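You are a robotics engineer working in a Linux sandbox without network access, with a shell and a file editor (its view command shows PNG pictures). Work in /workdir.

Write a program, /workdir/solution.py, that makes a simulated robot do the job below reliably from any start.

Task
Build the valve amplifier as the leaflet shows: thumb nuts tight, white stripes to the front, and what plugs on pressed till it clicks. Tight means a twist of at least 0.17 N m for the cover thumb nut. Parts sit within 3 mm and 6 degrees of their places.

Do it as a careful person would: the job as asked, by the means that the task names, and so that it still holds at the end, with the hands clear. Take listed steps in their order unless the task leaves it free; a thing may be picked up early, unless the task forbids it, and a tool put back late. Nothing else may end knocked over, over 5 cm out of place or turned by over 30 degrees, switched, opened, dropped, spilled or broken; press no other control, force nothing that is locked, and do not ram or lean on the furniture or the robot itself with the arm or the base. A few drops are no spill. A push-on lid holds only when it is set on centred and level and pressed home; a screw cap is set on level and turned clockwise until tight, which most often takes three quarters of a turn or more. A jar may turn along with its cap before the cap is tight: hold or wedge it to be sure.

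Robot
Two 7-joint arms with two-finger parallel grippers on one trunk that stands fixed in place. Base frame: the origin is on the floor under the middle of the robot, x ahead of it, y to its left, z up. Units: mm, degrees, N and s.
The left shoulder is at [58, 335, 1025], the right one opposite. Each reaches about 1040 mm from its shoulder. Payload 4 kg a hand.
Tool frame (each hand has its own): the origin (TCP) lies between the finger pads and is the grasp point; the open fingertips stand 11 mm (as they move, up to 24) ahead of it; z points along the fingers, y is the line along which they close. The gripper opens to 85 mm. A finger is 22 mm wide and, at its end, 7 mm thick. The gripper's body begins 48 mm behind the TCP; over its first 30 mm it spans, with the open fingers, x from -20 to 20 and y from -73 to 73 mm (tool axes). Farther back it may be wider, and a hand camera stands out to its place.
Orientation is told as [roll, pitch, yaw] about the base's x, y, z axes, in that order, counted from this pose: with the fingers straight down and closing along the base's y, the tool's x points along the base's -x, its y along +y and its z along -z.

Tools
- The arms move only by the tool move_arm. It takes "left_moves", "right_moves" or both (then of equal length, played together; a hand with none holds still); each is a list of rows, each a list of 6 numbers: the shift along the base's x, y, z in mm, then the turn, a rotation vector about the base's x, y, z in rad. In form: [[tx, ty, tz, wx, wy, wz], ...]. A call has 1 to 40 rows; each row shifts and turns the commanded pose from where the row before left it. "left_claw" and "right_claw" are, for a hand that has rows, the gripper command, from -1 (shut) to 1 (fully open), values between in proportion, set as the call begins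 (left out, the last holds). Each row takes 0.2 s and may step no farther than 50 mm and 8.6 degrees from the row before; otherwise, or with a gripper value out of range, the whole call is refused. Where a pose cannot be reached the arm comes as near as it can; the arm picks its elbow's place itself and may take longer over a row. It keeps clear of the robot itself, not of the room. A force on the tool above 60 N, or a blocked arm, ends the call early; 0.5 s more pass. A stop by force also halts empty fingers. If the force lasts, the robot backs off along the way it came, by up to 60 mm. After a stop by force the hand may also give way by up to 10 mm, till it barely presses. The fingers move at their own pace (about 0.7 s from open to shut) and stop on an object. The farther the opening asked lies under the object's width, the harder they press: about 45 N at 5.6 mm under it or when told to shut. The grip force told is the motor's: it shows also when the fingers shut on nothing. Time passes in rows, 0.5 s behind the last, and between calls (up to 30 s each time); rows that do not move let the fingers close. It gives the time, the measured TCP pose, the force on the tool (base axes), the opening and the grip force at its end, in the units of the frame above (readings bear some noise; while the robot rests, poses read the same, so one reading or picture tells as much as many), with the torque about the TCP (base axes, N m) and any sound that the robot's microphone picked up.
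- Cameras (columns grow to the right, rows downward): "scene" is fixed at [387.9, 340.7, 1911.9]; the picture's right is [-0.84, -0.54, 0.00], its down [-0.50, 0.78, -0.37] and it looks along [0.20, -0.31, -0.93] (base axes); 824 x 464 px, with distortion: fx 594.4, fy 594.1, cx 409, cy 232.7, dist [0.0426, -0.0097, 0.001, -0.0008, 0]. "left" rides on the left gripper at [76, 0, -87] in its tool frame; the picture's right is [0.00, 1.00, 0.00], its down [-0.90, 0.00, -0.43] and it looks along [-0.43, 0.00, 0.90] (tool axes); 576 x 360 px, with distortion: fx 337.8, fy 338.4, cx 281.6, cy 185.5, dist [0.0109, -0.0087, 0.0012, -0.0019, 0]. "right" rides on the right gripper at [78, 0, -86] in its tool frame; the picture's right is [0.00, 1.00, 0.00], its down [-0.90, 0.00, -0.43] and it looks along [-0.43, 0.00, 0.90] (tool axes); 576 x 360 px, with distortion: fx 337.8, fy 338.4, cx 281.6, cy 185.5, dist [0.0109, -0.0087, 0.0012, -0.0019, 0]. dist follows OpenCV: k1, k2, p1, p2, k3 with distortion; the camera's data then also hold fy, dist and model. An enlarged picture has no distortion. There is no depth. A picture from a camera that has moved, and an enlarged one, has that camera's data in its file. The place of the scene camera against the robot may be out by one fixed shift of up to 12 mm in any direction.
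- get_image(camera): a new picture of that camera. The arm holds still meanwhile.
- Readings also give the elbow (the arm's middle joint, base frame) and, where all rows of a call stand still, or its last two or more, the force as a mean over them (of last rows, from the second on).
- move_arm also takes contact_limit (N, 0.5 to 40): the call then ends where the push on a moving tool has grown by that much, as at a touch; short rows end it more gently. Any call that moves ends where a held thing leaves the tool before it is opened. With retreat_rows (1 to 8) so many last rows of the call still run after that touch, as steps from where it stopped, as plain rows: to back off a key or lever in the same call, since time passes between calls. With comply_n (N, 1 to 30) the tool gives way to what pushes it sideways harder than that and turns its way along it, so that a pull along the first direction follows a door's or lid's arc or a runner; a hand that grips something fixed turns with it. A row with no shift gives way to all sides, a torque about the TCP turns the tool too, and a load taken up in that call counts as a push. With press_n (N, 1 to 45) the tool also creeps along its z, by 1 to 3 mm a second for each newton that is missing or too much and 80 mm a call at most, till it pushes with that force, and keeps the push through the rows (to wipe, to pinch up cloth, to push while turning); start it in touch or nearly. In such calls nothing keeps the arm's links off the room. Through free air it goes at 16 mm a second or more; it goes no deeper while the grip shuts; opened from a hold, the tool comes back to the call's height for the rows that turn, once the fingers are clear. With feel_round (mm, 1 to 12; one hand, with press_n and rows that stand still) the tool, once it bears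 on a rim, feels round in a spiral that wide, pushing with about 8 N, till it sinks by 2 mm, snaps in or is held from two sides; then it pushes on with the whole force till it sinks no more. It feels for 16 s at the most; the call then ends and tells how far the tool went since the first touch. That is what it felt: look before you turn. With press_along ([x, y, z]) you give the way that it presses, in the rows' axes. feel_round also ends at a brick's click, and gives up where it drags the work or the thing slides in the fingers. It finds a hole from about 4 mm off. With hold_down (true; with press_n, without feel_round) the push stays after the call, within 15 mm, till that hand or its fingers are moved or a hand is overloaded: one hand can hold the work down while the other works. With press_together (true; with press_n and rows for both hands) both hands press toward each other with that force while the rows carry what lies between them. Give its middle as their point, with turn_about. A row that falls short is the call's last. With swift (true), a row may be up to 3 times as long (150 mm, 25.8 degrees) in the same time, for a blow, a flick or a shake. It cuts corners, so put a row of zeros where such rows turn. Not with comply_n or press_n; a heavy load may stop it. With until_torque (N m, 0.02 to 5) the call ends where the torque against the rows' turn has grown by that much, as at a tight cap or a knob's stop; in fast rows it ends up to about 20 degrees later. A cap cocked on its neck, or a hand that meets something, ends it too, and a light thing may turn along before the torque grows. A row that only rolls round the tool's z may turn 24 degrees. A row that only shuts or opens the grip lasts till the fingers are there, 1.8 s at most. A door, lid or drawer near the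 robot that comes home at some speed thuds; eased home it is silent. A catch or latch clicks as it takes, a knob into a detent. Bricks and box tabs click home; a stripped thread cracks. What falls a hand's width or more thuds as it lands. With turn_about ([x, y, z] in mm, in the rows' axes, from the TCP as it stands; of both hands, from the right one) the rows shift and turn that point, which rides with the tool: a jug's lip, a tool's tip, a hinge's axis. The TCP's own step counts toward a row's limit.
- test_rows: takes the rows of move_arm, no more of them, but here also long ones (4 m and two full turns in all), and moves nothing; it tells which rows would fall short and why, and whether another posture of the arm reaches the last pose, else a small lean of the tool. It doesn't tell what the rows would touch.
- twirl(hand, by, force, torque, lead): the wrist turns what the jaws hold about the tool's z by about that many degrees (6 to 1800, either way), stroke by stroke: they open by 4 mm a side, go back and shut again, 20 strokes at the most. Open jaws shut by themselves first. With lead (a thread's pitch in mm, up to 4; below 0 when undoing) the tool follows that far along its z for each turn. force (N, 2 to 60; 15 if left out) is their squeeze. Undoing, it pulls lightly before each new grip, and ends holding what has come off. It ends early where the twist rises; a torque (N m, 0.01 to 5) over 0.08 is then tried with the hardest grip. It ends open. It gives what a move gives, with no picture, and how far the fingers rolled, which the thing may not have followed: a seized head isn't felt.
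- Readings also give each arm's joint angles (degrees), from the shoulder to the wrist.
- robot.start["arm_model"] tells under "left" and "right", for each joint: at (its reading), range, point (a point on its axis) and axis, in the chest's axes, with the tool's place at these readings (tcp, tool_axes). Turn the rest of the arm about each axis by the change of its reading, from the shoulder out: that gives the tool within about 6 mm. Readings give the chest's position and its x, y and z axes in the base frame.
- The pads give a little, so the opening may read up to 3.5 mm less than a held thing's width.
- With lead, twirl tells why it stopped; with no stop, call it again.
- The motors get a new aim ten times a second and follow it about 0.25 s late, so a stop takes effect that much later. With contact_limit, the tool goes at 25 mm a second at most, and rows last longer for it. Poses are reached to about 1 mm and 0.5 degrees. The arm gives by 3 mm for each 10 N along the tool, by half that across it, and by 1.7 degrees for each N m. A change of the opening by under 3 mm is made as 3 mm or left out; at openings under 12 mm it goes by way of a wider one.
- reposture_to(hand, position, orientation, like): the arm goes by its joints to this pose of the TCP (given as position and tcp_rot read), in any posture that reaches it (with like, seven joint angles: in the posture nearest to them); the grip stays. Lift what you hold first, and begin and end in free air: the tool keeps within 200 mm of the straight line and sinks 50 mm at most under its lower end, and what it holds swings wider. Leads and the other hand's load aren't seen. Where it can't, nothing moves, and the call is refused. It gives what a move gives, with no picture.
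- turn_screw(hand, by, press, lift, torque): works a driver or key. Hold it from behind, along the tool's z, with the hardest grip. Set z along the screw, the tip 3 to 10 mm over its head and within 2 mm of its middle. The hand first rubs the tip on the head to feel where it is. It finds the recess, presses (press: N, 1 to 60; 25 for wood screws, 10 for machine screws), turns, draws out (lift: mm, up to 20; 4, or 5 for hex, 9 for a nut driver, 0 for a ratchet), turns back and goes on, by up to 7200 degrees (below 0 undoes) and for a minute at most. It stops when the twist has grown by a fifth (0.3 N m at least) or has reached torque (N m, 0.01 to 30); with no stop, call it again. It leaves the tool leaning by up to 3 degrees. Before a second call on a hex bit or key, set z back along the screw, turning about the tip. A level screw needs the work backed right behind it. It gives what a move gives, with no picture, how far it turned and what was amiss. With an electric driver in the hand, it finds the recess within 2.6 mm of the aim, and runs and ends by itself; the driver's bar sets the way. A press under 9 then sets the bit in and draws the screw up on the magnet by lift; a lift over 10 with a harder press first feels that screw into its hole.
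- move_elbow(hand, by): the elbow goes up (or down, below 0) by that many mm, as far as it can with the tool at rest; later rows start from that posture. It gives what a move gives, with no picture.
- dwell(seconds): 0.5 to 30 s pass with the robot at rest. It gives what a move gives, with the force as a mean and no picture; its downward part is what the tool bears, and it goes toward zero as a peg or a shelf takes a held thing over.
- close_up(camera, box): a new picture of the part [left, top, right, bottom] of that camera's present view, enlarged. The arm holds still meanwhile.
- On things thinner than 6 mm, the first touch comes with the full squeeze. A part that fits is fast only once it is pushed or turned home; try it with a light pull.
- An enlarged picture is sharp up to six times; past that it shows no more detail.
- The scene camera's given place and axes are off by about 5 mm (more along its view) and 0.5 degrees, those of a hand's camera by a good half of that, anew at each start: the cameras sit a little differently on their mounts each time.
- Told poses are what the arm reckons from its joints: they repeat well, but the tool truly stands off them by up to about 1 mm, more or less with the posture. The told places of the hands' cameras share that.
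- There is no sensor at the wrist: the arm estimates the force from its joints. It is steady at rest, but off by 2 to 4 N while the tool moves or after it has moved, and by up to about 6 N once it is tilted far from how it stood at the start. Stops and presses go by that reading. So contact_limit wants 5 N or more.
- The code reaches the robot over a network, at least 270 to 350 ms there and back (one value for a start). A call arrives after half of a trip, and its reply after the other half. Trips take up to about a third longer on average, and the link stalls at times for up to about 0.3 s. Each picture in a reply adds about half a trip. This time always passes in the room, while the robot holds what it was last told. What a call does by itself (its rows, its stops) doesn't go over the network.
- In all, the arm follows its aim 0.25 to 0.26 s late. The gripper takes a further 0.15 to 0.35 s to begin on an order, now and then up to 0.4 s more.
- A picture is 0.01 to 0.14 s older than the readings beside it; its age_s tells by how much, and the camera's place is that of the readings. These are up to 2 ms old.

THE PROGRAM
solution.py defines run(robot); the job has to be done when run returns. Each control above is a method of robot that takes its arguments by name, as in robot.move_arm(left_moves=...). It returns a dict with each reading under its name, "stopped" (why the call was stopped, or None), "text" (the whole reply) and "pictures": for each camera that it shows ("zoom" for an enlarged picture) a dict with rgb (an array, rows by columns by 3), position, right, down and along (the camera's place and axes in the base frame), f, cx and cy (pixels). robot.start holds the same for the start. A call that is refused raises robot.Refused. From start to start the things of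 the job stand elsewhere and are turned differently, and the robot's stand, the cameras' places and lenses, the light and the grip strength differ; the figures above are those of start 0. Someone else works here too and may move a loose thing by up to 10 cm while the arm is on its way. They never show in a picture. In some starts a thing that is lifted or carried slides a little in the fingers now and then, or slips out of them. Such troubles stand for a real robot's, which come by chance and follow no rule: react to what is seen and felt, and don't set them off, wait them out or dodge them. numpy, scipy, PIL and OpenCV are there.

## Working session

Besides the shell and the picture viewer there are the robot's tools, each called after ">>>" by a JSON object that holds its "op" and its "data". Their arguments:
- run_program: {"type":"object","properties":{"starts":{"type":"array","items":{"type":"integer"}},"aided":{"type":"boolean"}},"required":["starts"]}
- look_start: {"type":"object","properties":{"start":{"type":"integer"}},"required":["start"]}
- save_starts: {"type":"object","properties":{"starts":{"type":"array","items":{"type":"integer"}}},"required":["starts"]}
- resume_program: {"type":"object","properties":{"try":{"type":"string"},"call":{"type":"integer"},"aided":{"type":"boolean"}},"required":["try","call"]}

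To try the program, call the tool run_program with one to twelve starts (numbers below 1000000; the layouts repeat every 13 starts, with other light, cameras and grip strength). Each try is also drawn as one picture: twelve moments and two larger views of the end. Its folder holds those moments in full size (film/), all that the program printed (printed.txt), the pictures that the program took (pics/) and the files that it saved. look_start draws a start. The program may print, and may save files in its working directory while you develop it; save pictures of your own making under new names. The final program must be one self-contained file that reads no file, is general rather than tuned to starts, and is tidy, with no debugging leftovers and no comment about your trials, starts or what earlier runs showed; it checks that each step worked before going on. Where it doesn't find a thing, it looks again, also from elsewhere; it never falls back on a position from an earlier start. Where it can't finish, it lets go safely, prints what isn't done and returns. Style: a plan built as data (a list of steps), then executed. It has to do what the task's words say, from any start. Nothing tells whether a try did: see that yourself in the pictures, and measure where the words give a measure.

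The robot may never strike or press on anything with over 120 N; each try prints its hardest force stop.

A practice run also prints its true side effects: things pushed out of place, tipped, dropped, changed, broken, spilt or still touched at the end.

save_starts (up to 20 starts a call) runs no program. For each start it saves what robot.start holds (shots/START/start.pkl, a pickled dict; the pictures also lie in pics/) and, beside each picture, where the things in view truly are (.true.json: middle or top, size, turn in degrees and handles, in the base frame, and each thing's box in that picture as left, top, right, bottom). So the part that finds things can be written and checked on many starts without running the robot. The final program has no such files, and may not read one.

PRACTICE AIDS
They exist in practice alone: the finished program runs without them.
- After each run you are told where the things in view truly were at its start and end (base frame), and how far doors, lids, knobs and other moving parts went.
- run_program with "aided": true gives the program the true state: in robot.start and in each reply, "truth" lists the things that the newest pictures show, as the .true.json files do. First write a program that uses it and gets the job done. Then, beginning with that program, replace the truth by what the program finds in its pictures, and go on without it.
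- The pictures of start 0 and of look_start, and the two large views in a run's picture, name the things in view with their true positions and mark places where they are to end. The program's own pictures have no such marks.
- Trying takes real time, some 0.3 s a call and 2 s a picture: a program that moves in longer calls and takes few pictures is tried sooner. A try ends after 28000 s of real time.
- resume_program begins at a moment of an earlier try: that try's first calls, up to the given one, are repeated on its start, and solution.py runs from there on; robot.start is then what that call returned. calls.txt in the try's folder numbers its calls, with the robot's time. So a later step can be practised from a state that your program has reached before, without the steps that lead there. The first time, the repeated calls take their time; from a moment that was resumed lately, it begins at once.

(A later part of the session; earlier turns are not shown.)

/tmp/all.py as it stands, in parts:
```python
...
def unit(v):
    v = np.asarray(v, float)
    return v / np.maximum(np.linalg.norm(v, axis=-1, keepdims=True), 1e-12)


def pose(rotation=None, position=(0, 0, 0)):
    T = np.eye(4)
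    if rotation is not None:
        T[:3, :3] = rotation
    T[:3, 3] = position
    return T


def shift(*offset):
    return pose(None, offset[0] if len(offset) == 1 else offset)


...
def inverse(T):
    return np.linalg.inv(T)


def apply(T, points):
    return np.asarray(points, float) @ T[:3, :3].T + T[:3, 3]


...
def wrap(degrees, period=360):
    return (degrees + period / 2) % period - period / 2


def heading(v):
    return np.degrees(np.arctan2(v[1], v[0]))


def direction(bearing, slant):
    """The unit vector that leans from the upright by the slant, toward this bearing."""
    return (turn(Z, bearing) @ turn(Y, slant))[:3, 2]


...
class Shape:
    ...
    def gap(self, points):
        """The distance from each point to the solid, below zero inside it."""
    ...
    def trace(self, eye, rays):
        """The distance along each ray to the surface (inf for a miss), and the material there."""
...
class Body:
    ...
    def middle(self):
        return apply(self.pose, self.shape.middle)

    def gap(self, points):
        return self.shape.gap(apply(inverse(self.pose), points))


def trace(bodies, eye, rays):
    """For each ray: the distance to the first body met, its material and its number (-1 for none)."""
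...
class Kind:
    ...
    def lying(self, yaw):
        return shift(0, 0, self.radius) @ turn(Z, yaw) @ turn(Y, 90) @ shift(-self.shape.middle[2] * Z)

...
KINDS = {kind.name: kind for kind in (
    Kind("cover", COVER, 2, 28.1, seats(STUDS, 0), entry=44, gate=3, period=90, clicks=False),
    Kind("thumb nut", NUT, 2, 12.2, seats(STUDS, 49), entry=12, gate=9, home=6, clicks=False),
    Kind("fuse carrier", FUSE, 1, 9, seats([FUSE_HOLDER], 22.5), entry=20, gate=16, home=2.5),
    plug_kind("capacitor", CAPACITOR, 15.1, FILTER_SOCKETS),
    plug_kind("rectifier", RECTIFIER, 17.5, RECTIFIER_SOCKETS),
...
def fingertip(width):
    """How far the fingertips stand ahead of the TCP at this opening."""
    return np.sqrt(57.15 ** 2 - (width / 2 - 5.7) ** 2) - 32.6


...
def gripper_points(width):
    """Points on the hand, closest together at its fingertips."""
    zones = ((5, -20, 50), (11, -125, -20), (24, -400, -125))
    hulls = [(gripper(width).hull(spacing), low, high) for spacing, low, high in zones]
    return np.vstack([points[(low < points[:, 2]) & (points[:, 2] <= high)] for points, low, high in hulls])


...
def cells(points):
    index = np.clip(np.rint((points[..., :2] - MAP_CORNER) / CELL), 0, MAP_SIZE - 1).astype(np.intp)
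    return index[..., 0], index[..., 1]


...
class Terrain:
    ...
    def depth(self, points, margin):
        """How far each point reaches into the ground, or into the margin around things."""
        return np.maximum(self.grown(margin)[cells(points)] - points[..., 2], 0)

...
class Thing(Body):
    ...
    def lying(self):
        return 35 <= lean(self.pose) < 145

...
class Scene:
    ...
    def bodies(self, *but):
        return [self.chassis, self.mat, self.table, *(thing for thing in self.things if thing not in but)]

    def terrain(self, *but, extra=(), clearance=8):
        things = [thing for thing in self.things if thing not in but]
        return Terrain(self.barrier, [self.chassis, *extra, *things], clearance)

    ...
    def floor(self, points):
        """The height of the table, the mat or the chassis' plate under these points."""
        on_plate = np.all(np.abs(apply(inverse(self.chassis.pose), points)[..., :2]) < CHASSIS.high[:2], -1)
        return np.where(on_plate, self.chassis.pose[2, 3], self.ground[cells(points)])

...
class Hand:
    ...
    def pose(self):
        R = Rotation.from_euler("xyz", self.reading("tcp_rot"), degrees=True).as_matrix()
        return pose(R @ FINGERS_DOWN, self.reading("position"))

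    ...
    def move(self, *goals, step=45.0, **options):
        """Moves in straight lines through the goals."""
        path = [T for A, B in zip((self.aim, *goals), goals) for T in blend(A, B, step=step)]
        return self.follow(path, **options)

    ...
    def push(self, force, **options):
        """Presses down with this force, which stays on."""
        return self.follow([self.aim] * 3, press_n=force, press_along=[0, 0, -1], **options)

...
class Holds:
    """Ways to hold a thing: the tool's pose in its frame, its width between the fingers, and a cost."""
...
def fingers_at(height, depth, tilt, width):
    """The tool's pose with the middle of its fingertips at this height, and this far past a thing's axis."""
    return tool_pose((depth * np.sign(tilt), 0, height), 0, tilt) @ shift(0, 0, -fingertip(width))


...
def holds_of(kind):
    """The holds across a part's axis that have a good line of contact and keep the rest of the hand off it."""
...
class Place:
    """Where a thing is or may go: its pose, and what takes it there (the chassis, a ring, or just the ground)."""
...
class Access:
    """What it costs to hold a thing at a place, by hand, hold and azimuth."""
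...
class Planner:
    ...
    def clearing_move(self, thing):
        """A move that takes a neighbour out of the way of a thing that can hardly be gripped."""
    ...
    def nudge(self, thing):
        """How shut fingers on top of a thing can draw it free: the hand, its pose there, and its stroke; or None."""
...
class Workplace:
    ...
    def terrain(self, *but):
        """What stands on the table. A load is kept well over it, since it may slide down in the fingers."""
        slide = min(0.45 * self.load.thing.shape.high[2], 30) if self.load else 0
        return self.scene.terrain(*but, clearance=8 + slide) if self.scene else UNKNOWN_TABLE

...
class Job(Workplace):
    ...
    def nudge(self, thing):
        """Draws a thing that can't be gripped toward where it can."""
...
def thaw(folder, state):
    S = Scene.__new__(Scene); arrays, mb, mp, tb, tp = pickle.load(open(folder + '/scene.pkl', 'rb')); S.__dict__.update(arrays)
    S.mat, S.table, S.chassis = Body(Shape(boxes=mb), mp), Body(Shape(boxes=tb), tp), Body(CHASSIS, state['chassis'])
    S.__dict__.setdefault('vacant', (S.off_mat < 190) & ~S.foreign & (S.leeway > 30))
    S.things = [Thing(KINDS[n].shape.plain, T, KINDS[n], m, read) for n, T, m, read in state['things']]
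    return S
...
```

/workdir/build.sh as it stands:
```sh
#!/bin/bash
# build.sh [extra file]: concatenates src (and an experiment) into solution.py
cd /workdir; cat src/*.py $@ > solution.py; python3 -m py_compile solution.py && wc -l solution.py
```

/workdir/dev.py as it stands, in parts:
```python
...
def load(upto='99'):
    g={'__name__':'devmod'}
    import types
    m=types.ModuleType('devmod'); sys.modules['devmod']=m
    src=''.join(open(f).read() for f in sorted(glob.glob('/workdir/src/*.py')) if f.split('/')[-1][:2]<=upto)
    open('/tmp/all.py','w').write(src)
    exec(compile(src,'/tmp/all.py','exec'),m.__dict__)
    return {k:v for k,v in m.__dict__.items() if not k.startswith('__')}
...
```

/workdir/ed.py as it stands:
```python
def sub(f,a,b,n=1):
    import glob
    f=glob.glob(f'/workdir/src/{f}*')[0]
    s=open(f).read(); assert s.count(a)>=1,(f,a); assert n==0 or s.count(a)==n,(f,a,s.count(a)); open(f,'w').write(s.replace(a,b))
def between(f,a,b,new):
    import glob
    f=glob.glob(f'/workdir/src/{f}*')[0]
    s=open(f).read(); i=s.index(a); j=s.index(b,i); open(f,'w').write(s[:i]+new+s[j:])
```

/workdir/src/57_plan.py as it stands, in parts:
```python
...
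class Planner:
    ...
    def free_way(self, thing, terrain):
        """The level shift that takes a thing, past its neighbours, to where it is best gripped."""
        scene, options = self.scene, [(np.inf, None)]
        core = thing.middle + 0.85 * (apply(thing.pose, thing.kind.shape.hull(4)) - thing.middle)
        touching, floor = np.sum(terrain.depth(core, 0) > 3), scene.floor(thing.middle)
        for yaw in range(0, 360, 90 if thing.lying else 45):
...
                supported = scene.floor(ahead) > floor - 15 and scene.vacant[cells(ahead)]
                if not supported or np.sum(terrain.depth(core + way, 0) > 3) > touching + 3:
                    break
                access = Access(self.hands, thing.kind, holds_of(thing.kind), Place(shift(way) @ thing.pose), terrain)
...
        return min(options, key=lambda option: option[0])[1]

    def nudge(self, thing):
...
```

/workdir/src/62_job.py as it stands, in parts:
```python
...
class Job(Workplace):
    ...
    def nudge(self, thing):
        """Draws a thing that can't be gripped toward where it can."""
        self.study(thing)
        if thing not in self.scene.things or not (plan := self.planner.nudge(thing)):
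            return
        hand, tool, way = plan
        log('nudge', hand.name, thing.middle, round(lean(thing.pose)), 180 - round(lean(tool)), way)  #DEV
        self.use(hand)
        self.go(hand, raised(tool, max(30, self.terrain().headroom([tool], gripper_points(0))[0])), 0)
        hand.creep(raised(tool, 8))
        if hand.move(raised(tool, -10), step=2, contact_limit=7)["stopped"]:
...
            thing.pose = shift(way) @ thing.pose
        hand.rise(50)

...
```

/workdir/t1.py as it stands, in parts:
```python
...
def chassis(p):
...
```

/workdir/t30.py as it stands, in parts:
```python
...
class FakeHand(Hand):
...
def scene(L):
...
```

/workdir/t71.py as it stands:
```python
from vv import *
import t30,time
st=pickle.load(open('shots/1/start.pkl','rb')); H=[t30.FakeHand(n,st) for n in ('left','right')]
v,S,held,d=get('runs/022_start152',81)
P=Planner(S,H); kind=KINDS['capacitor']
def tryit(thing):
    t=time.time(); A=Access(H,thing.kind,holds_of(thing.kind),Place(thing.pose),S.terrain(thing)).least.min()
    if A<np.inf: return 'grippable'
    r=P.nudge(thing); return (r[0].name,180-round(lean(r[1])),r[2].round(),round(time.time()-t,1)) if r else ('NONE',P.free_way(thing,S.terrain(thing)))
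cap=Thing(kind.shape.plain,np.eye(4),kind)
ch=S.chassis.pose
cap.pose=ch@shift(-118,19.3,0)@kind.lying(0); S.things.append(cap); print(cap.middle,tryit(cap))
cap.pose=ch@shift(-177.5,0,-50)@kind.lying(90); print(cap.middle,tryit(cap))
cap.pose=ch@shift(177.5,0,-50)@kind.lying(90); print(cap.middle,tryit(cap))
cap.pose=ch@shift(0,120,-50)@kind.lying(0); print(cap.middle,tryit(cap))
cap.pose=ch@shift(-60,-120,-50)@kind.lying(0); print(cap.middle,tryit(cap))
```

>>> {"op": "resume_program", "data": {"try": "022_start152", "call": 204, "aided": true}}

```text
start 152: the program ran to its end; ended at 581 s after 67 calls; force stops 0; side effects: none; picture: runs/024_start152/film.png
truly, at the start (base frame, mm): amplifier chassis middle [700.0, -20.0, 816.0], turned -90.0 degrees; transformer cover middle [737.0, -248.0, 785.0], turned -125.0 degrees; transformer cover middle [745.0, -438.0, 781.0], turned 73.0 degrees; rectifier valve middle [735.0, 335.0, 815.0], turned -65.0 degrees; power valve middle [575.0, 265.0, 808.0], turned -120.0 degrees; power valve middle [655.0, 335.0, 808.0], turned -80.0 degrees; power valve middle [655.0, 195.0, 808.0], turned -50.0 degrees; power valve middle [735.0, 265.0, 808.0], turned -105.0 degrees; driver valve middle [575.0, 195.0, 798.0], turned -125.0 degrees; driver valve middle [655.0, 265.0, 798.0], turned -70.0 degrees; filter capacitor middle [692.0, 180.0, 776.0], turned 140.0 degrees; filter capacitor middle [539.0, 525.0, 765.0], turned -76.0 degrees; cover thumb nut middle [690.0, -235.0, 768.0], turned -90.0 degrees; cover thumb nut middle [690.0, -303.0, 768.0], turned -90.0 degrees; fuse carrier middle [616.0, -429.0, 759.0], turned -168.0 degrees; pointer knob middle [545.0, -33.0, 770.0], turned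 -148.0 degrees
truly, at the end (base frame, mm): amplifier chassis middle [700.0, -20.0, 816.0], turned -90.0 degrees; transformer cover middle [763.0, 99.0, 835.0], turned -180.0 degrees; transformer cover middle [745.0, -439.0, 781.0], turned 73.0 degrees; rectifier valve middle [735.0, 335.0, 815.0], turned -65.0 degrees; power valve middle [575.0, 265.0, 808.0], turned -120.0 degrees; power valve middle [655.0, 335.0, 808.0], turned -80.0 degrees; power valve middle [575.0, 334.0, 808.0], turned -49.0 degrees; power valve middle [735.0, 265.0, 808.0], turned -105.0 degrees; driver valve middle [575.0, 195.0, 798.0], turned -125.0 degrees; driver valve middle [655.0, 265.0, 798.0], turned -70.0 degrees; filter capacitor middle [719.0, 102.0, 826.0], turned -178.0 degrees; filter capacitor middle [762.0, 32.0, 847.0], turned -93.0 degrees; cover thumb nut middle [690.0, -235.0, 768.0], turned -90.0 degrees; cover thumb nut middle [690.0, -303.0, 768.0], turned -90.0 degrees; fuse carrier middle [616.0, -429.0, 759.0], turned -168.0 degrees; pointer knob middle [545.0, -33.0, 770.0], turned -148.0 degrees
  no capacitor can be gripped
  no capacitor can be gripped
  no capacitor can be gripped
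  no capacitor can be gripped
  no capacitor can be gripped
FAILED put on capacitor 2
```

```bash
cd /workdir; grep -vE "review False|chassis 0|  mv " runs/024_start152/log.txt | cut -c1-170 | head -70
```

```text
[209 v2 398s] searched [('capacitor', array([718.,  96., 827.]), 90)]
[212 v3 414s] review True capacitor 91 [718.4  96.1 827.3] [-1.  -2.3  0.8] 0.71 124 3.5 3.3
[212 v3 414s] nudge left [717.4  93.8 828.1] 91 15 [ 0.8 40.   0. ]
[216 v3 429s]   call move_arm {'contact_limit': 7} stopped in row 9 (left hand): the force on the tool changed by as much as was asked; the commanded pose now li [] [-0.7
[217 v3 431s]   call move_arm {'press_n': 9, 'press_along': [0, 0, -1]} None [] [-1.2, 0.0, 9.5] 0.0 []
[221 v4 437s] searched [('capacitor', array([717., 100., 828.]), 83)]
[221 v4 437s] 
[221 v4 437s] PRINT   no capacitor can be gripped
[225 v5 449s] review True capacitor 82 [716.8 100.  827.7] [ 1.9 -3.9  2.4] 0.47 67 3.3 2.9
[225 v5 449s] searched [('capacitor', array([719.,  99., 828.]), 91)]
[225 v5 449s] 
[225 v5 449s] PRINT   no capacitor can be gripped
[228 v6 453s] review True capacitor 91 [719.2  99.  828.3] [-0.  -0.1 -0. ] 0.75 109 3.6 3.6
[228 v6 453s] nudge left [719.2  98.9 828.2] 91 15 [  0.5 -56.    0. ]
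[232 v6 467s]   call move_arm {'contact_limit': 7} stopped in row 9 (left hand): the force on the tool changed by as much as was asked; the commanded pose now li [] [-1.9
[233 v6 471s]   call move_arm {'press_n': 9, 'press_along': [0, 0, -1]} None [] [-1.6, 4.7, 8.9] 0.0 []
[237 v7 476s] searched [('capacitor', array([719.,  59., 826.]), 87)]
[237 v7 476s] 
[237 v7 476s] PRINT   no capacitor can be gripped
[241 v8 488s] review True capacitor 91 [719.3  58.9 826.3] [-0.  -1.4  1.4] 0.8 133 3.6 3.5
[241 v8 488s] nudge left [719.3  57.4 827.7] 91 15 [  0.3 -16.    0. ]
[245 v8 503s]   call move_arm {'contact_limit': 7} stopped in row 9 (left hand): the force on the tool changed by as much as was asked; the commanded pose now li [] [-0.3
[246 v8 505s]   call move_arm {'press_n': 9, 'press_along': [0, 0, -1]} None [] [0.1, 3.2, 10.2] 0.0 []
[250 v9 511s] searched [('capacitor', array([719.,  50., 829.]), 87)]
[250 v9 511s] 
[250 v9 511s] PRINT   no capacitor can be gripped
[251 v9 514s] plan capacitor [718.7  50.1 828.8] 87 right 38.0 margin 1.5 w 29 tilts 42 45 to [655.7 195.4 775.6] 0 False
[254 v10 526s] review True capacitor 91 [718.7  50.1 828.8] [ 1.7 -1.9 -1.4] 0.65 99 3.2 2.5
[256 v11 529s] review True capacitor 91 [720.4  48.2 827.3] [-0.6  0.6  0.1] 0.8 138 3.5 3.5
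[256 v11 529s] nudge left [719.9  48.8 827.4] 91 15 [-2.3 79.   0. ]
[258 v11 542s]   call reposture_to {'hand': 'left'} None [] [-0.4, 0.6, 0.1] 60.5 []
[261 v11 556s]   call reposture_to {'hand': 'left'} None [] [0.3, 0.8, 0.1] 0.0 []
[264 v11 564s]   call move_arm {'contact_limit': 7} stopped in row 9 (left hand): the force on the tool changed by as much as was asked; the commanded pose now li [] [-0.
[265 v11 568s]   call move_arm {'press_n': 9, 'press_along': [0, 0, -1]} None [] [-0.4, -1.8, 11.6] 0.0 []
[269 v12 573s] searched [('capacitor', array([716., 103., 828.]), 89)]
[269 v12 573s] 
[269 v12 573s] PRINT   no capacitor can be gripped
[269 v12 573s] PRINT FAILED put on capacitor 2
```

```bash
cd /workdir && cat > e9.py <<'EOF'
from ed import *
between('57', "        for yaw in range(0, 360, 90 if thing.lying else 45):", "        return min(options, key=lambda option: option[0])[1]\n", '''        for yaw in range(0, 360, 90 if thing.lying else 45):
            along, cost = direction(heading(thing.pose[:3, 2]) + yaw, 90), np.inf
            stuck = sum(np.linalg.norm(spot - thing.middle) < 12 and tried @ along > 0.8 for spot, tried in self.nudges)
            for reach in [*range(8, 64, 8), *range(64, 200, 12)]:
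                way, ahead = reach * along, thing.middle + (reach + 8) * along
                supported = scene.floor(ahead) > floor - 15 and scene.vacant[cells(ahead)]
                if not supported or np.sum(terrain.depth(core + way, 0) > 3) > touching + 3:
                    break
                access = Access(self.hands, thing.kind, holds_of(thing.kind), Place(shift(way) @ thing.pose), terrain)
                short, cost = cost, access.least.min()  # it may well lag behind the fingers
                options.append((cost + min(short, 40) + reach / 6 + 40 * stuck, way))
''')
sub('62', """            hand.move(shift(way) @ hand.aim, step=5, press_n=9, press_along=[0, 0, -1])
""", """            hand.push(9)
            hand.move(shift(way) @ hand.aim, step=4, press_n=9, press_along=[0, 0, -1])
""")
EOF
python3 e9.py && ./build.sh && OMP_NUM_THREADS=1 python3 t71.py 2>&1 | tail
```

```text
2664 solution.py
[718.75  97.91 826.51] ('left', 15, array([ 0., 32.,  0.]), 5.8)
[699.59 157.44 776.5 ] ('left', 0, array([-160.,    0.,    0.]), 1.1)
[ 698.78 -197.55  776.59] ('right', 0, array([-124.,    0.,    0.]), 1.6)
[819.18 -20.33 776.53] ('NONE', array([  -0.39, -172.  ,    0.  ]))
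[579.32  40.22 776.54] ('right', 0, array([-22.,   0.,   0.]), 1.6)
```

>>> {"op": "resume_program", "data": {"try": "022_start152", "call": 204, "aided": true}}

```text
start 152: the program ran to its end; ended at 565 s after 66 calls; force stops 0; side effects: none; picture: runs/025_start152/film.png
truly, at the start (base frame, mm): amplifier chassis middle [700.0, -20.0, 816.0], turned -90.0 degrees; transformer cover middle [737.0, -248.0, 785.0], turned -125.0 degrees; transformer cover middle [745.0, -438.0, 781.0], turned 73.0 degrees; rectifier valve middle [735.0, 335.0, 815.0], turned -65.0 degrees; power valve middle [575.0, 265.0, 808.0], turned -120.0 degrees; power valve middle [655.0, 335.0, 808.0], turned -80.0 degrees; power valve middle [655.0, 195.0, 808.0], turned -50.0 degrees; power valve middle [735.0, 265.0, 808.0], turned -105.0 degrees; driver valve middle [575.0, 195.0, 798.0], turned -125.0 degrees; driver valve middle [655.0, 265.0, 798.0], turned -70.0 degrees; filter capacitor middle [692.0, 180.0, 776.0], turned 140.0 degrees; filter capacitor middle [539.0, 525.0, 765.0], turned -76.0 degrees; cover thumb nut middle [690.0, -235.0, 768.0], turned -90.0 degrees; cover thumb nut middle [690.0, -303.0, 768.0], turned -90.0 degrees; fuse carrier middle [616.0, -429.0, 759.0], turned -168.0 degrees; pointer knob middle [545.0, -33.0, 770.0], turned -148.0 degrees
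truly, at the end (base frame, mm): amplifier chassis middle [700.0, -20.0, 816.0], turned -90.0 degrees; transformer cover middle [763.0, 99.0, 835.0], turned -180.0 degrees; transformer cover middle [745.0, -439.0, 781.0], turned 74.0 degrees; rectifier valve middle [735.0, 335.0, 815.0], turned -65.0 degrees; power valve middle [575.0, 265.0, 808.0], turned -120.0 degrees; power valve middle [655.0, 335.0, 808.0], turned -80.0 degrees; power valve middle [575.0, 334.0, 808.0], turned -49.0 degrees; power valve middle [735.0, 265.0, 808.0], turned -105.0 degrees; driver valve middle [575.0, 195.0, 798.0], turned -125.0 degrees; driver valve middle [655.0, 265.0, 798.0], turned -70.0 degrees; filter capacitor middle [727.0, 38.0, 826.0], turned -162.0 degrees; filter capacitor middle [762.0, 32.0, 847.0], turned -93.0 degrees; cover thumb nut middle [690.0, -235.0, 768.0], turned -90.0 degrees; cover thumb nut middle [690.0, -303.0, 768.0], turned -90.0 degrees; fuse carrier middle [616.0, -429.0, 759.0], turned -168.0 degrees; pointer knob middle [545.0, -33.0, 770.0], turned -148.0 degrees
  no capacitor can be gripped
  no capacitor can be gripped
  no capacitor can be gripped
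  no capacitor can be gripped
  no capacitor can be gripped
FAILED put on capacitor 2
```

```bash
cd /workdir; grep -vE "review False|chassis 0|  mv " $(ls -d runs/*_start152 | tail -1)/log.txt | cut -c1-170 | head -70
```

```text
[209 v2 398s] searched [('capacitor', array([717.,  94., 827.]), 83)]
[212 v3 414s] review True capacitor 88 [717.3  94.3 826.9] [-1.1  2.3 -1. ] 0.36 60 3.2 3.1
[212 v3 414s] searched [('capacitor', array([718.,  94., 828.]), 91)]
[212 v3 414s] 
[212 v3 414s] PRINT   no capacitor can be gripped
[215 v4 420s] review True capacitor 91 [717.5  94.1 828.1] [ 0.  -0.3  0. ] 0.75 128 3.6 3.6
[215 v4 420s] nudge left [717.6  93.8 828.1] 91 15 [ 0.8 40.   0. ]
[219 v4 434s]   call move_arm {'contact_limit': 7} stopped in row 9 (left hand): the force on the tool changed by as much as was asked; the commanded pose now li [] [-0.8
[220 v4 436s]   call move_arm {'press_n': 9, 'press_along': [0, 0, -1]} None [] [-1.6, 1.4, 9.0] 0.0 []
[221 v4 439s]   call move_arm {'press_n': 9, 'press_along': [0, 0, -1]} None [] [-0.4, -2.1, 9.8] 0.0 []
[225 v5 444s] searched [('capacitor', array([717., 103., 830.]), 85)]
[225 v5 444s] 
[225 v5 444s] PRINT   no capacitor can be gripped
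[229 v6 456s] review True capacitor 91 [716.9 103.4 829.8] [ 2.6 -2.4 -0.7] 0.81 115 3.5 2.7
[229 v6 456s] nudge left [719.5 101.  829.1] 91 15 [ -0.3 -64.    0. ]
[233 v6 471s]   call move_arm {'contact_limit': 7} stopped in row 9 (left hand): the force on the tool changed by as much as was asked; the commanded pose now li [] [-0.8
[234 v6 472s]   call move_arm {'press_n': 9, 'press_along': [0, 0, -1]} None [] [-3.3, 1.4, 8.5] 0.0 []
[235 v6 476s]   call move_arm {'press_n': 9, 'press_along': [0, 0, -1]} None [] [1.3, 3.5, 7.6] 0.0 []
[239 v7 482s] searched [('capacitor', array([717.,  54., 826.]), 87)]
[239 v7 482s] 
[239 v7 482s] PRINT   no capacitor can be gripped
[243 v8 492s] review True capacitor 91 [717.3  53.7 825.7] [ 4.7 -1.6  2.2] 0.86 147 3.7 2.7
[243 v8 492s] nudge left [721.9  52.1 827.9] 91 15 [-11.7  75.1   0. ]
[245 v8 500s]   call reposture_to {'hand': 'left'} None [] [-0.6, -0.4, 0.5] 60.5 []
[248 v8 508s]   call move_arm {'contact_limit': 7} stopped in row 9 (left hand): the force on the tool changed by as much as was asked; the commanded pose now li [] [-1.3
[249 v8 509s]   call move_arm {'press_n': 9, 'press_along': [0, 0, -1]} None [] [-2.2, 1.1, 7.8] 0.0 []
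[250 v8 514s]   call move_arm {'press_n': 9, 'press_along': [0, 0, -1]} None [] [-0.6, 0.0, 0.5] 0.0 []
[253 v9 518s] searched [('capacitor', array([717.,  71., 827.]), 86)]
[253 v9 518s] 
[253 v9 518s] PRINT   no capacitor can be gripped
[257 v10 530s] review True capacitor 91 [716.8  70.6 827.4] [ 2.9 -0.7  0.7] 0.74 115 3.6 3.1
[257 v10 530s] nudge left [719.7  69.9 828.1] 91 15 [ 10.6 -46.8   0. ]
[259 v10 537s]   call reposture_to {'hand': 'left'} None [] [-0.2, -0.3, 0.2] 60.5 []
[262 v10 546s]   call move_arm {'contact_limit': 7} stopped in row 9 (left hand): the force on the tool changed by as much as was asked; the commanded pose now li [] [0.0
[263 v10 547s]   call move_arm {'press_n': 9, 'press_along': [0, 0, -1]} None [] [-0.9, 1.0, 7.2] 0.0 []
[264 v10 550s]   call move_arm {'press_n': 9, 'press_along': [0, 0, -1]} None [] [-0.8, 3.5, 8.6] 0.0 []
[268 v11 557s] searched [('capacitor', array([728.,  38., 832.]), 88)]
[268 v11 557s] 
[268 v11 557s] PRINT   no capacitor can be gripped
[268 v11 557s] PRINT FAILED put on capacitor 2
```

```bash
cd /workdir && nproc && cat > t72.py <<'EOF'
from vv import *
import t30,time,collections
st=pickle.load(open('shots/1/start.pkl','rb')); H=[t30.FakeHand(n,st) for n in ('left','right')]
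@functools.lru_cache(maxsize=None)
def rescue(kind,ends=False):
    shape, found = kind.shape.plain, []
    if ends:
        w=round(shape.high[2]-shape.low[2])
        if w>76: return None
        for d in (3,6,9,12):
            T=pose(np.c_[np.cross(Z,X),Z,X],(d,0,shape.middle[2]))@shift(0,0,-fingertip(w)); found.append((T,w,5.))
        return Holds(*map(np.array, zip(*found)))
    axis = np.outer(np.arange(shape.low[2], shape.high[2], 0.5) + 0.25, Z)
    radii = 5000 - shape.trace(5000 * Y, unit(axis - 5000 * Y))[0]
    for tilt in (45,60,75,90,105,120,135,-45,-60,-75,-90,-105,-120,-135):
        sine, cosine = np.abs([np.sin(np.radians(tilt)), np.cos(np.radians(tilt))])
        deepest = min(12 * sine, kind.radius - 1.7 - 11 * cosine)
        for depth, height in itertools.product(np.arange(deepest,-4,-2.5), np.arange(shape.low[2]-6, shape.high[2]+8, 3.0)):
            spots = apply(inverse(fingers_at(height, depth, tilt, 0) @ shift(0, 0, fingertip(0))), axis)
            inset = np.minimum(11 - np.abs(spots[:, 0]), 19 - np.abs(spots[:, 2] + 19))
            covered = radii * (inset > 0.5)
            width, touching = round(2 * covered.max()), covered > covered.max() - 0.7
            contact, T = 0.5 * touching.sum(), fingers_at(height, depth, tilt, width)
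            if width > 5 and contact >= 5 and inset[touching].max() > 2.2 and shape.gap(apply(T, gripper_points(width + 3))).min() > -0.2:
                found.append((T, width, 5.))
    return Holds(*map(np.array, zip(*found)))
def drops(L,rng,n):
    for _ in range(n):
        S=thaw(*L); order=[(k,s) for k in KINDS.values() for s in k.seats]; upto=rng.integers(2,len(order))
        for k,s in order[:upto]:
            t=next(t for t in S.things if t.kind is k and not t.mounted); t.mounted=True; t.pose=S.chassis.pose@s
        kind,seat=order[upto]; thing=next(t for t in S.things if t.kind is kind and not t.mounted)
        a,b=thing.middle,(S.chassis.pose@seat)[:3,3]; others=[o for o in S.bodies(thing) if o is not S.table]
        hull=kind.shape.hull(4); terrain=S.terrain(thing)
        def free(T):
            p=apply(T,hull); return min(o.gap(p).min() for o in others if np.linalg.norm(o.middle-T[:3,3])<o.shape.radius+110)>-0.9
        for _ in range(200):
            p=a+(b-a)*rng.uniform(0,1)+rng.normal(0,25,3); p[2]=S.floor(p); yaw=rng.uniform(0,360)
            T=shift(p+0.6*Z)@kind.lying(yaw)
            if not free(T): continue
            way=direction(yaw+rng.choice([-90,90]),90)
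            for k in range(int(rng.exponential(60))):
                if not free(shift(way)@T) or S.floor(apply(T,kind.shape.middle)+way)!=p[2]: break
                T=shift(way)@T
            thing.pose=shift(-0.6*Z)@T; yield S,thing; break
if __name__=='__main__':
  import glob
  rng=np.random.default_rng(int(sys.argv[1])); C=collections.Counter()
  for f in sys.argv[2:]:
    folder='runs/'+f; state=pickle.load(open(sorted(glob.glob(folder+'/cp*.pkl'),key=lambda s:int(s.split('cp')[-1][:-4]))[0],'rb'))
    for S,t in drops((folder,state),rng,25):
        ter=S.terrain(t); cost=lambda h:Access(H,t.kind,h,Place(t.pose),ter).least.min() if h else np.inf
        where='plate' if t.middle[2]>811 else 'mat'
        if cost(holds_of(t.kind))<np.inf: C[where,'ok']+=1; continue
        P=Planner(S,H); r=[cost(rescue(t.kind))<np.inf,cost(rescue(t.kind,True))<np.inf,P.clearing_move(t).cost<np.inf,bool(P.nudge(t))]
        print(f[-3:],t.kind.name,where,apply(inverse(S.chassis.pose),t.middle).round(),round(wrap(heading(t.pose[:3,2])-heading(S.chassis.pose[:3,0]),180)),' '.join(n for n,x in zip(('rescue','ends','clear','nudge'),r) if x),flush=True); C[where,'bad']+=1
  print(C)
EOF
ls -d runs/02[12]*; export OMP_NUM_THREADS=1; (timeout 550 python3 t72.py 1 021_start143 021_start144 021_start147 > o1.txt 2>&1 &  timeout 550 python3 t72.py 2 022_start151 022_start152 021_start149 > o2.txt 2>&1; wait); cat o1.txt o2.txt | cut -c1-150
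```

```text
2
runs/021_start143
runs/021_start144
runs/021_start145
runs/021_start146
runs/021_start147
runs/021_start148
runs/021_start149
runs/022_start144
runs/022_start151
runs/022_start152
runs/022_start153
143 power valve mat [-183.   -4.  -35.] 79 
143 fuse carrier mat [165. 107. -41.] -62 
143 knob plate [ 35. -39.  13.] 3 ends nudge
143 power valve plate [-51. -40.  15.] 15 rescue
143 rectifier mat [-298.   59.  -33.] -8 rescue clear nudge
143 power valve plate [ -8. -40.  15.] -13 rescue
143 knob plate [-26. -30.  13.] -90 rescue
144 driver valve plate [-93. -47.  15.] 1 
144 capacitor mat [-280.  -77.  -35.] -1 rescue ends clear
144 thumb nut plate [-47.  87.  12.] 28 rescue nudge
144 knob mat [177. -36. -37.] 41 rescue nudge
144 power valve plate [  7. -42.  15.] 30 rescue
147 capacitor mat [-183.  163.  -35.] -15 nudge
147 thumb nut plate [41.  9. 12.] 59 rescue nudge
147 power valve plate [-70. -43.  15.] -19 nudge
147 knob mat [175.  33. -37.] 85 ends
147 capacitor mat [-254.  -83.  -35.] 18 rescue clear nudge
147 capacitor mat [-213.  -77.  -35.] 7 rescue clear
Counter({('plate', 'ok'): 29, ('mat', 'ok'): 28, ('mat', 'bad'): 9, ('plate', 'bad'): 9})
151 power valve plate [75. 23. 15.] -11 
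151 knob plate [-90. -55.  13.] -75 
151 thumb nut mat [-269.  -55.  -38.] 23 ends clear nudge
151 knob plate [-91. -35.  13.] 50 
151 power valve plate [26. 19. 15.] -4 
151 fuse carrier plate [-146.   25.    9.] -14 rescue ends
151 power valve mat [185.   1. -35.] -73 nudge
151 driver valve mat [203.  45. -35.] -18 rescue nudge
151 power valve mat [213.  41. -35.] -25 rescue nudge
151 knob plate [-111.  -39.   13.] 73 
152 thumb nut mat [175.  36. -38.] -83 ends
152 thumb nut mat [179.  29. -38.] -87 ends nudge
152 knob mat [  15. -120.  -37.] 28 nudge
Traceback (most recent call last):
  File "/workdir/t72.py", line 51, in <module>
    for S,t in drops((folder,state),rng,25):
               ~~~~~^^^^^^^^^^^^^^^^^^^^^^^
  File "/workdir/t72.py", line 43, in drops
    if not free(shift(way)@T) or S.floor(apply(T,kind.shape.middle)+way)!=p[2]: break
           ~~~~^^^^^^^^^^^^^^
  File "/workdir/t72.py", line 36, in free
    p=apply(T,hull); return min(o.gap(p).min() for o in others if np.linalg.norm(o.middle-T[:3,3])<o.shape.radius+110)>-0.9
                            ~~~^^^^^^^^^^^^^^^^^^^^^^^^^^^^^^^^^^^^^^^^^^^^^^^^^^^^^^^^^^^^^^^^^^^^^^^^^^^^^^^^^^^^^^^
ValueError: min() iterable argument is empty
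```

```bash
cd /workdir && for d in runs/01[4-9]* runs/02[0-2]*; do [ -f $d/log.txt ] && echo "$d picks $(grep -c 'at grasp' $d/log.txt) drops $(grep -c 'call.*held thing left' $d/log.txt) slipped $(grep -c 'PRINT.*slipped' $d/log.txt)"; done; grep -h -B3 -A8 "call.*held thing left" runs/02[0-2]*/log.txt | grep -E "plan|searched|held thing left" | grep -v PRINT | cut -c1-150
```

```text
runs/017_start1 picks 14 drops 0 slipped 0
runs/017_start4 picks 2 drops 1 slipped 0
runs/018_start1 picks 2 drops 0 slipped 0
runs/018_start14 picks 0 drops 0 slipped 0
runs/018_start4 picks 2 drops 1 slipped 0
runs/019_start130 picks 2 drops 0 slipped 0
runs/019_start131 picks 2 drops 1 slipped 0
runs/019_start132 picks 3 drops 0 slipped 0
runs/019_start133 picks 5 drops 0 slipped 0
runs/020_start143 picks 23 drops 2 slipped 0
runs/020_start144 picks 9 drops 0 slipped 0
runs/020_start145 picks 23 drops 3 slipped 0
runs/020_start146 picks 43 drops 0 slipped 0
runs/020_start147 picks 25 drops 48 slipped 0
runs/020_start148 picks 13 drops 4 slipped 0
runs/020_start149 picks 17 drops 1 slipped 0
runs/021_start143 picks 21 drops 0 slipped 0
runs/021_start144 picks 15 drops 1 slipped 0
runs/021_start145 picks 20 drops 0 slipped 0
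runs/021_start146 picks 18 drops 0 slipped 0
runs/021_start147 picks 27 drops 0 slipped 0
runs/021_start148 picks 21 drops 1 slipped 0
runs/021_start149 picks 23 drops 0 slipped 0
runs/022_start144 picks 16 drops 0 slipped 0
runs/022_start151 picks 9 drops 0 slipped 0
runs/022_start152 picks 14 drops 1 slipped 0
runs/022_start153 picks 12 drops 0 slipped 0
[222 v45 479s]   call move_arm {'left_claw': -1.0} stopped in row 1 (left hand): the held thing left the tool; the commanded pose is now the measured 
[224 v45 483s] plan thumb nut [762.   -8.  866.4] 0 right 8.5 margin 5.0 w 25 tilts 20 20 to [762.  -8. 859.] 0 True
[243 v49 518s]   call move_arm {} stopped in row 2 (right hand): the held thing left the tool; the commanded pose is now the measured one [] [-1.2, 1.
[245 v49 522s] plan thumb nut [ 655.3 -352.2  766.9] 0 right 3.6 margin 9.0 w 25 tilts 0 0 to [ 689.6 -232.6  859. ] 0 True
[145 v28 339s]   call move_arm {'left_claw': -1.0} stopped in row 1 (left hand): the held thing left the tool; the commanded pose is now the measured 
[147 v28 343s] plan thumb nut [762.5  97.1 868.5] 0 left 5.6 margin 5.0 w 25 tilts 20 20 to [762.5  97.1 861. ] 0 True
[228 v49 487s]   call move_arm {} stopped in row 2 (right hand): the held thing left the tool; the commanded pose is now the measured one [] [0.2, 2.9
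[230 v49 490s] plan thumb nut [748.3 104.7 868.9] 1 right 8.5 margin 5.0 w 25 tilts 31 30 to [ 761.7 -131.6  861.6] 0 True
[268 v57 559s]   call move_arm {} stopped in row 1 (left hand): the held thing left the tool; the commanded pose is now the measured one [] [-0.9, 1.1
[270 v57 563s] plan thumb nut [ 586.  -260.   769.2] 0 right 6.7 margin 9.0 w 25 tilts 20 20 to [ 761.7 -131.6  861.6] 0 True
[146 v28 364s]   call move_arm {'swift': True, 'until_torque': 0.55} stopped in row 2 (left hand): the held thing left the tool; the commanded pose is
[151 v28 374s]   call move_arm {'swift': True, 'until_torque': 0.55} stopped in row 4 (left hand): the held thing left the tool; the commanded pose is
[156 v28 384s]   call move_arm {'swift': True, 'until_torque': 0.55} stopped in row 2 (left hand): the held thing left the tool; the commanded pose is
[161 v28 393s]   call move_arm {'swift': True, 'until_torque': 0.55} stopped in row 2 (left hand): the held thing left the tool; the commanded pose is
[166 v28 402s]   call move_arm {'swift': True, 'until_torque': 0.55} stopped in row 2 (left hand): the held thing left the tool; the commanded pose is
[171 v28 410s]   call move_arm {'swift': True, 'until_torque': 0.55} stopped in row 2 (left hand): the held thing left the tool; the commanded pose is
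[176 v28 419s]   call move_arm {'swift': True, 'until_torque': 0.55} stopped in row 2 (left hand): the held thing left the tool; the commanded pose is
[181 v28 427s]   call move_arm {'swift': True, 'until_torque': 0.55} stopped in row 1 (left hand): the held thing left the tool; the commanded pose is
[186 v28 436s]   call move_arm {'swift': True, 'until_torque': 0.55} stopped in row 2 (left hand): the held thing left the tool; the commanded pose is
[191 v28 444s]   call move_arm {'swift': True, 'until_torque': 0.55} stopped in row 2 (left hand): the held thing left the tool; the commanded pose is
[196 v28 453s]   call move_arm {'swift': True, 'until_torque': 0.55} stopped in row 2 (left hand): the held thing left the tool; the commanded pose is
[201 v28 462s]   call move_arm {'swift': True, 'until_torque': 0.55} stopped in row 2 (left hand): the held thing left the tool; the commanded pose is
[206 v28 470s]   call move_arm {'swift': True, 'until_torque': 0.55} stopped in row 1 (left hand): the held thing left the tool; the commanded pose is
[211 v28 478s]   call move_arm {'swift': True, 'until_torque': 0.55} stopped in row 2 (left hand): the held thing left the tool; the commanded pose is
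[216 v28 487s]   call move_arm {'swift': True, 'until_torque': 0.55} stopped in row 1 (left hand): the held thing left the tool; the commanded pose is
[221 v28 495s]   call move_arm {'swift': True, 'until_torque': 0.55} stopped in row 1 (left hand): the held thing left the tool; the commanded pose is
[232 v29 515s]   call move_arm {'swift': True, 'until_torque': 0.55} stopped in row 2 (left hand): the held thing left the tool; the commanded pose is
[237 v29 524s]   call move_arm {'swift': True, 'until_torque': 0.55} stopped in row 2 (left hand): the held thing left the tool; the commanded pose is
[242 v29 532s]   call move_arm {'swift': True, 'until_torque': 0.55} stopped in row 2 (left hand): the held thing left the tool; the commanded pose is
[247 v29 541s]   call move_arm {'swift': True, 'until_torque': 0.55} stopped in row 2 (left hand): the held thing left the tool; the commanded pose is
[252 v29 549s]   call move_arm {'swift': True, 'until_torque': 0.55} stopped in row 2 (left hand): the held thing left the tool; the commanded pose is
[257 v29 558s]   call move_arm {'swift': True, 'until_torque': 0.55} stopped in row 2 (left hand): the held thing left the tool; the commanded pose is
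[262 v29 567s]   call move_arm {'swift': True, 'until_torque': 0.55} stopped in row 2 (left hand): the held thing left the tool; the commanded pose is
[267 v29 576s]   call move_arm {'swift': True, 'until_torque': 0.55} stopped in row 2 (left hand): the held thing left the tool; the commanded pose is
[272 v29 586s]   call move_arm {'swift': True, 'until_torque': 0.55} stopped in row 2 (left hand): the held thing left the tool; the commanded pose is
[277 v29 595s]   call move_arm {'swift': True, 'until_torque': 0.55} stopped in row 2 (left hand): the held thing left the tool; the commanded pose is
[282 v29 604s]   call move_arm {'swift': True, 'until_torque': 0.55} stopped in row 2 (left hand): the held thing left the tool; the commanded pose is
[287 v29 612s]   call move_arm {'swift': True, 'until_torque': 0.55} stopped in row 2 (left hand): the held thing left the tool; the commanded pose is
[292 v29 621s]   call move_arm {'swift': True, 'until_torque': 0.55} stopped in row 2 (left hand): the held thing left the tool; the commanded pose is
[297 v29 630s]   call move_arm {'swift': True, 'until_torque': 0.55} stopped in row 1 (left hand): the held thing left the tool; the commanded pose is
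[302 v29 638s]   call move_arm {'swift': True, 'until_torque': 0.55} stopped in row 2 (left hand): the held thing left the tool; the commanded pose is
[307 v29 646s]   call move_arm {'swift': True, 'until_torque': 0.55} stopped in row 2 (left hand): the held thing left the tool; the commanded pose is
[312 v29 655s]   call move_arm {'swift': True, 'until_torque': 0.55} stopped in row 1 (left hand): the held thing left the tool; the commanded pose is
[317 v29 663s]   call move_arm {'swift': True, 'until_torque': 0.55} stopped in row 2 (left hand): the held thing left the tool; the commanded pose is
[322 v29 672s]   call move_arm {'swift': True, 'until_torque': 0.55} stopped in row 1 (left hand): the held thing left the tool; the commanded pose is
[327 v29 680s]   call move_arm {'swift': True, 'until_torque': 0.55} stopped in row 2 (left hand): the held thing left the tool; the commanded pose is
[332 v29 688s]   call move_arm {'swift': True, 'until_torque': 0.55} stopped in row 2 (left hand): the held thing left the tool; the commanded pose is
[337 v29 697s]   call move_arm {'swift': True, 'until_torque': 0.55} stopped in row 1 (left hand): the held thing left the tool; the commanded pose is
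[342 v29 705s]   call move_arm {'swift': True, 'until_torque': 0.55} stopped in row 1 (left hand): the held thing left the tool; the commanded pose is
[347 v29 714s]   call move_arm {'swift': True, 'until_torque': 0.55} stopped in row 1 (left hand): the held thing left the tool; the commanded pose is
[352 v29 722s]   call move_arm {'swift': True, 'until_torque': 0.55} stopped in row 2 (left hand): the held thing left the tool; the commanded pose is
[357 v29 730s]   call move_arm {'swift': True, 'until_torque': 0.55} stopped in row 2 (left hand): the held thing left the tool; the commanded pose is
[371 v31 754s]   call move_arm {} stopped in row 2 (left hand): the held thing left the tool; the commanded pose is now the measured one [] [0.5, 1.4,
[373 v31 758s] plan thumb nut [766.6  97.4 870.8] 0 left 5.0 margin 9.0 w 25 tilts 20 20 to [762.9  97.2 860.6] 0 True
[380 v33 773s]   call move_arm {} stopped in row 2 (left hand): the held thing left the tool; the commanded pose is now the measured one [] [1.9, -1.2
[382 v33 777s] plan thumb nut [763.   96.8 870.1] 1 left 7.3 margin 5.0 w 25 tilts 21 20 to [762.9  97.2 860.6] 0 True
[437 v46 882s]   call move_arm {} stopped in row 2 (left hand): the held thing left the tool; the commanded pose is now the measured one [] [-1.1, 0.4
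[439 v46 886s] plan thumb nut [756.8 102.6 870.9] 2 left 9.8 margin 5.0 w 25 tilts 36 38 to [ 761.3 -138.8  860.7] 0 True
[494 v58 1000s]   call move_arm {} stopped in row 2 (left hand): the held thing left the tool; the commanded pose is now the measured one [] [2.9, 0.9
[496 v58 1004s] plan thumb nut [744.1 108.3 870.2] 6 right 10.5 margin 5.0 w 25 tilts 27 30 to [ 761.3 -138.8  860.7] 0 True
[509 v62 1036s]   call move_arm {} stopped in row 2 (left hand): the held thing left the tool; the commanded pose is now the measured one [] [-0.5, 1.
[511 v62 1040s] plan thumb nut [744.4 109.  871.5] 7 right 9.6 margin 5.0 w 25 tilts 27 30 to [ 761.3 -138.8  860.7] 0 True
[542 v73 1112s]   call move_arm {} stopped in row 2 (left hand): the held thing left the tool; the commanded pose is now the measured one [] [1.9, -0.
[544 v73 1116s] plan thumb nut [743.5 107.7 868.8] 2 right 12.5 margin 5.0 w 25 tilts 29 30 to [ 761.3 -138.8  860.7] 0 True
[141 v27 350s]   call move_arm {'swift': True, 'until_torque': 0.55} stopped in row 3 (left hand): the held thing left the tool; the commanded pose is
[155 v29 374s]   call move_arm {} stopped in row 2 (left hand): the held thing left the tool; the commanded pose is now the measured one [] [2.9, 2.0,
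[157 v29 378s] plan thumb nut [763.8  96.2 872.4] 1 left 6.3 margin 5.0 w 25 tilts 19 20 to [762.4  95.9 860.9] 0 True
[197 v38 452s]   call move_arm {} stopped in row 2 (left hand): the held thing left the tool; the commanded pose is now the measured one [] [2.8, 0.8,
[199 v38 456s] plan thumb nut [ 688.6 -304.5  767.8] 0 right 5.0 margin 9.0 w 25 tilts 20 20 to [ 762.1 -140.1  860.9] 0 True
[311 v52 692s]   call move_arm {} stopped in row 3 (right hand): the held thing left the tool; the commanded pose is now the measured one [] [-0.2, -0
[59 v23 126s]   call move_arm {} stopped in row 8 (right hand): the held thing left the tool; the commanded pose is now the measured one [] [-0.4, 1.0
[25 v12 68s]   call move_arm {} stopped in row 4 (right hand): the held thing left the tool; the commanded pose is now the measured one [] [0.6, 3.0, 
[144 v26 351s]   call move_arm {'swift': True, 'until_torque': 0.55} stopped in row 6 (left hand): the held thing left the tool; the commanded pose is
[197 v80 384s]   call move_arm {} stopped in row 6 (left hand): the held thing left the tool; the commanded pose is now the measured one [] [-0.5, 0.5
[202 v81 391s] searched [('capacitor', array([719.,  96., 832.]), 90)]
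```

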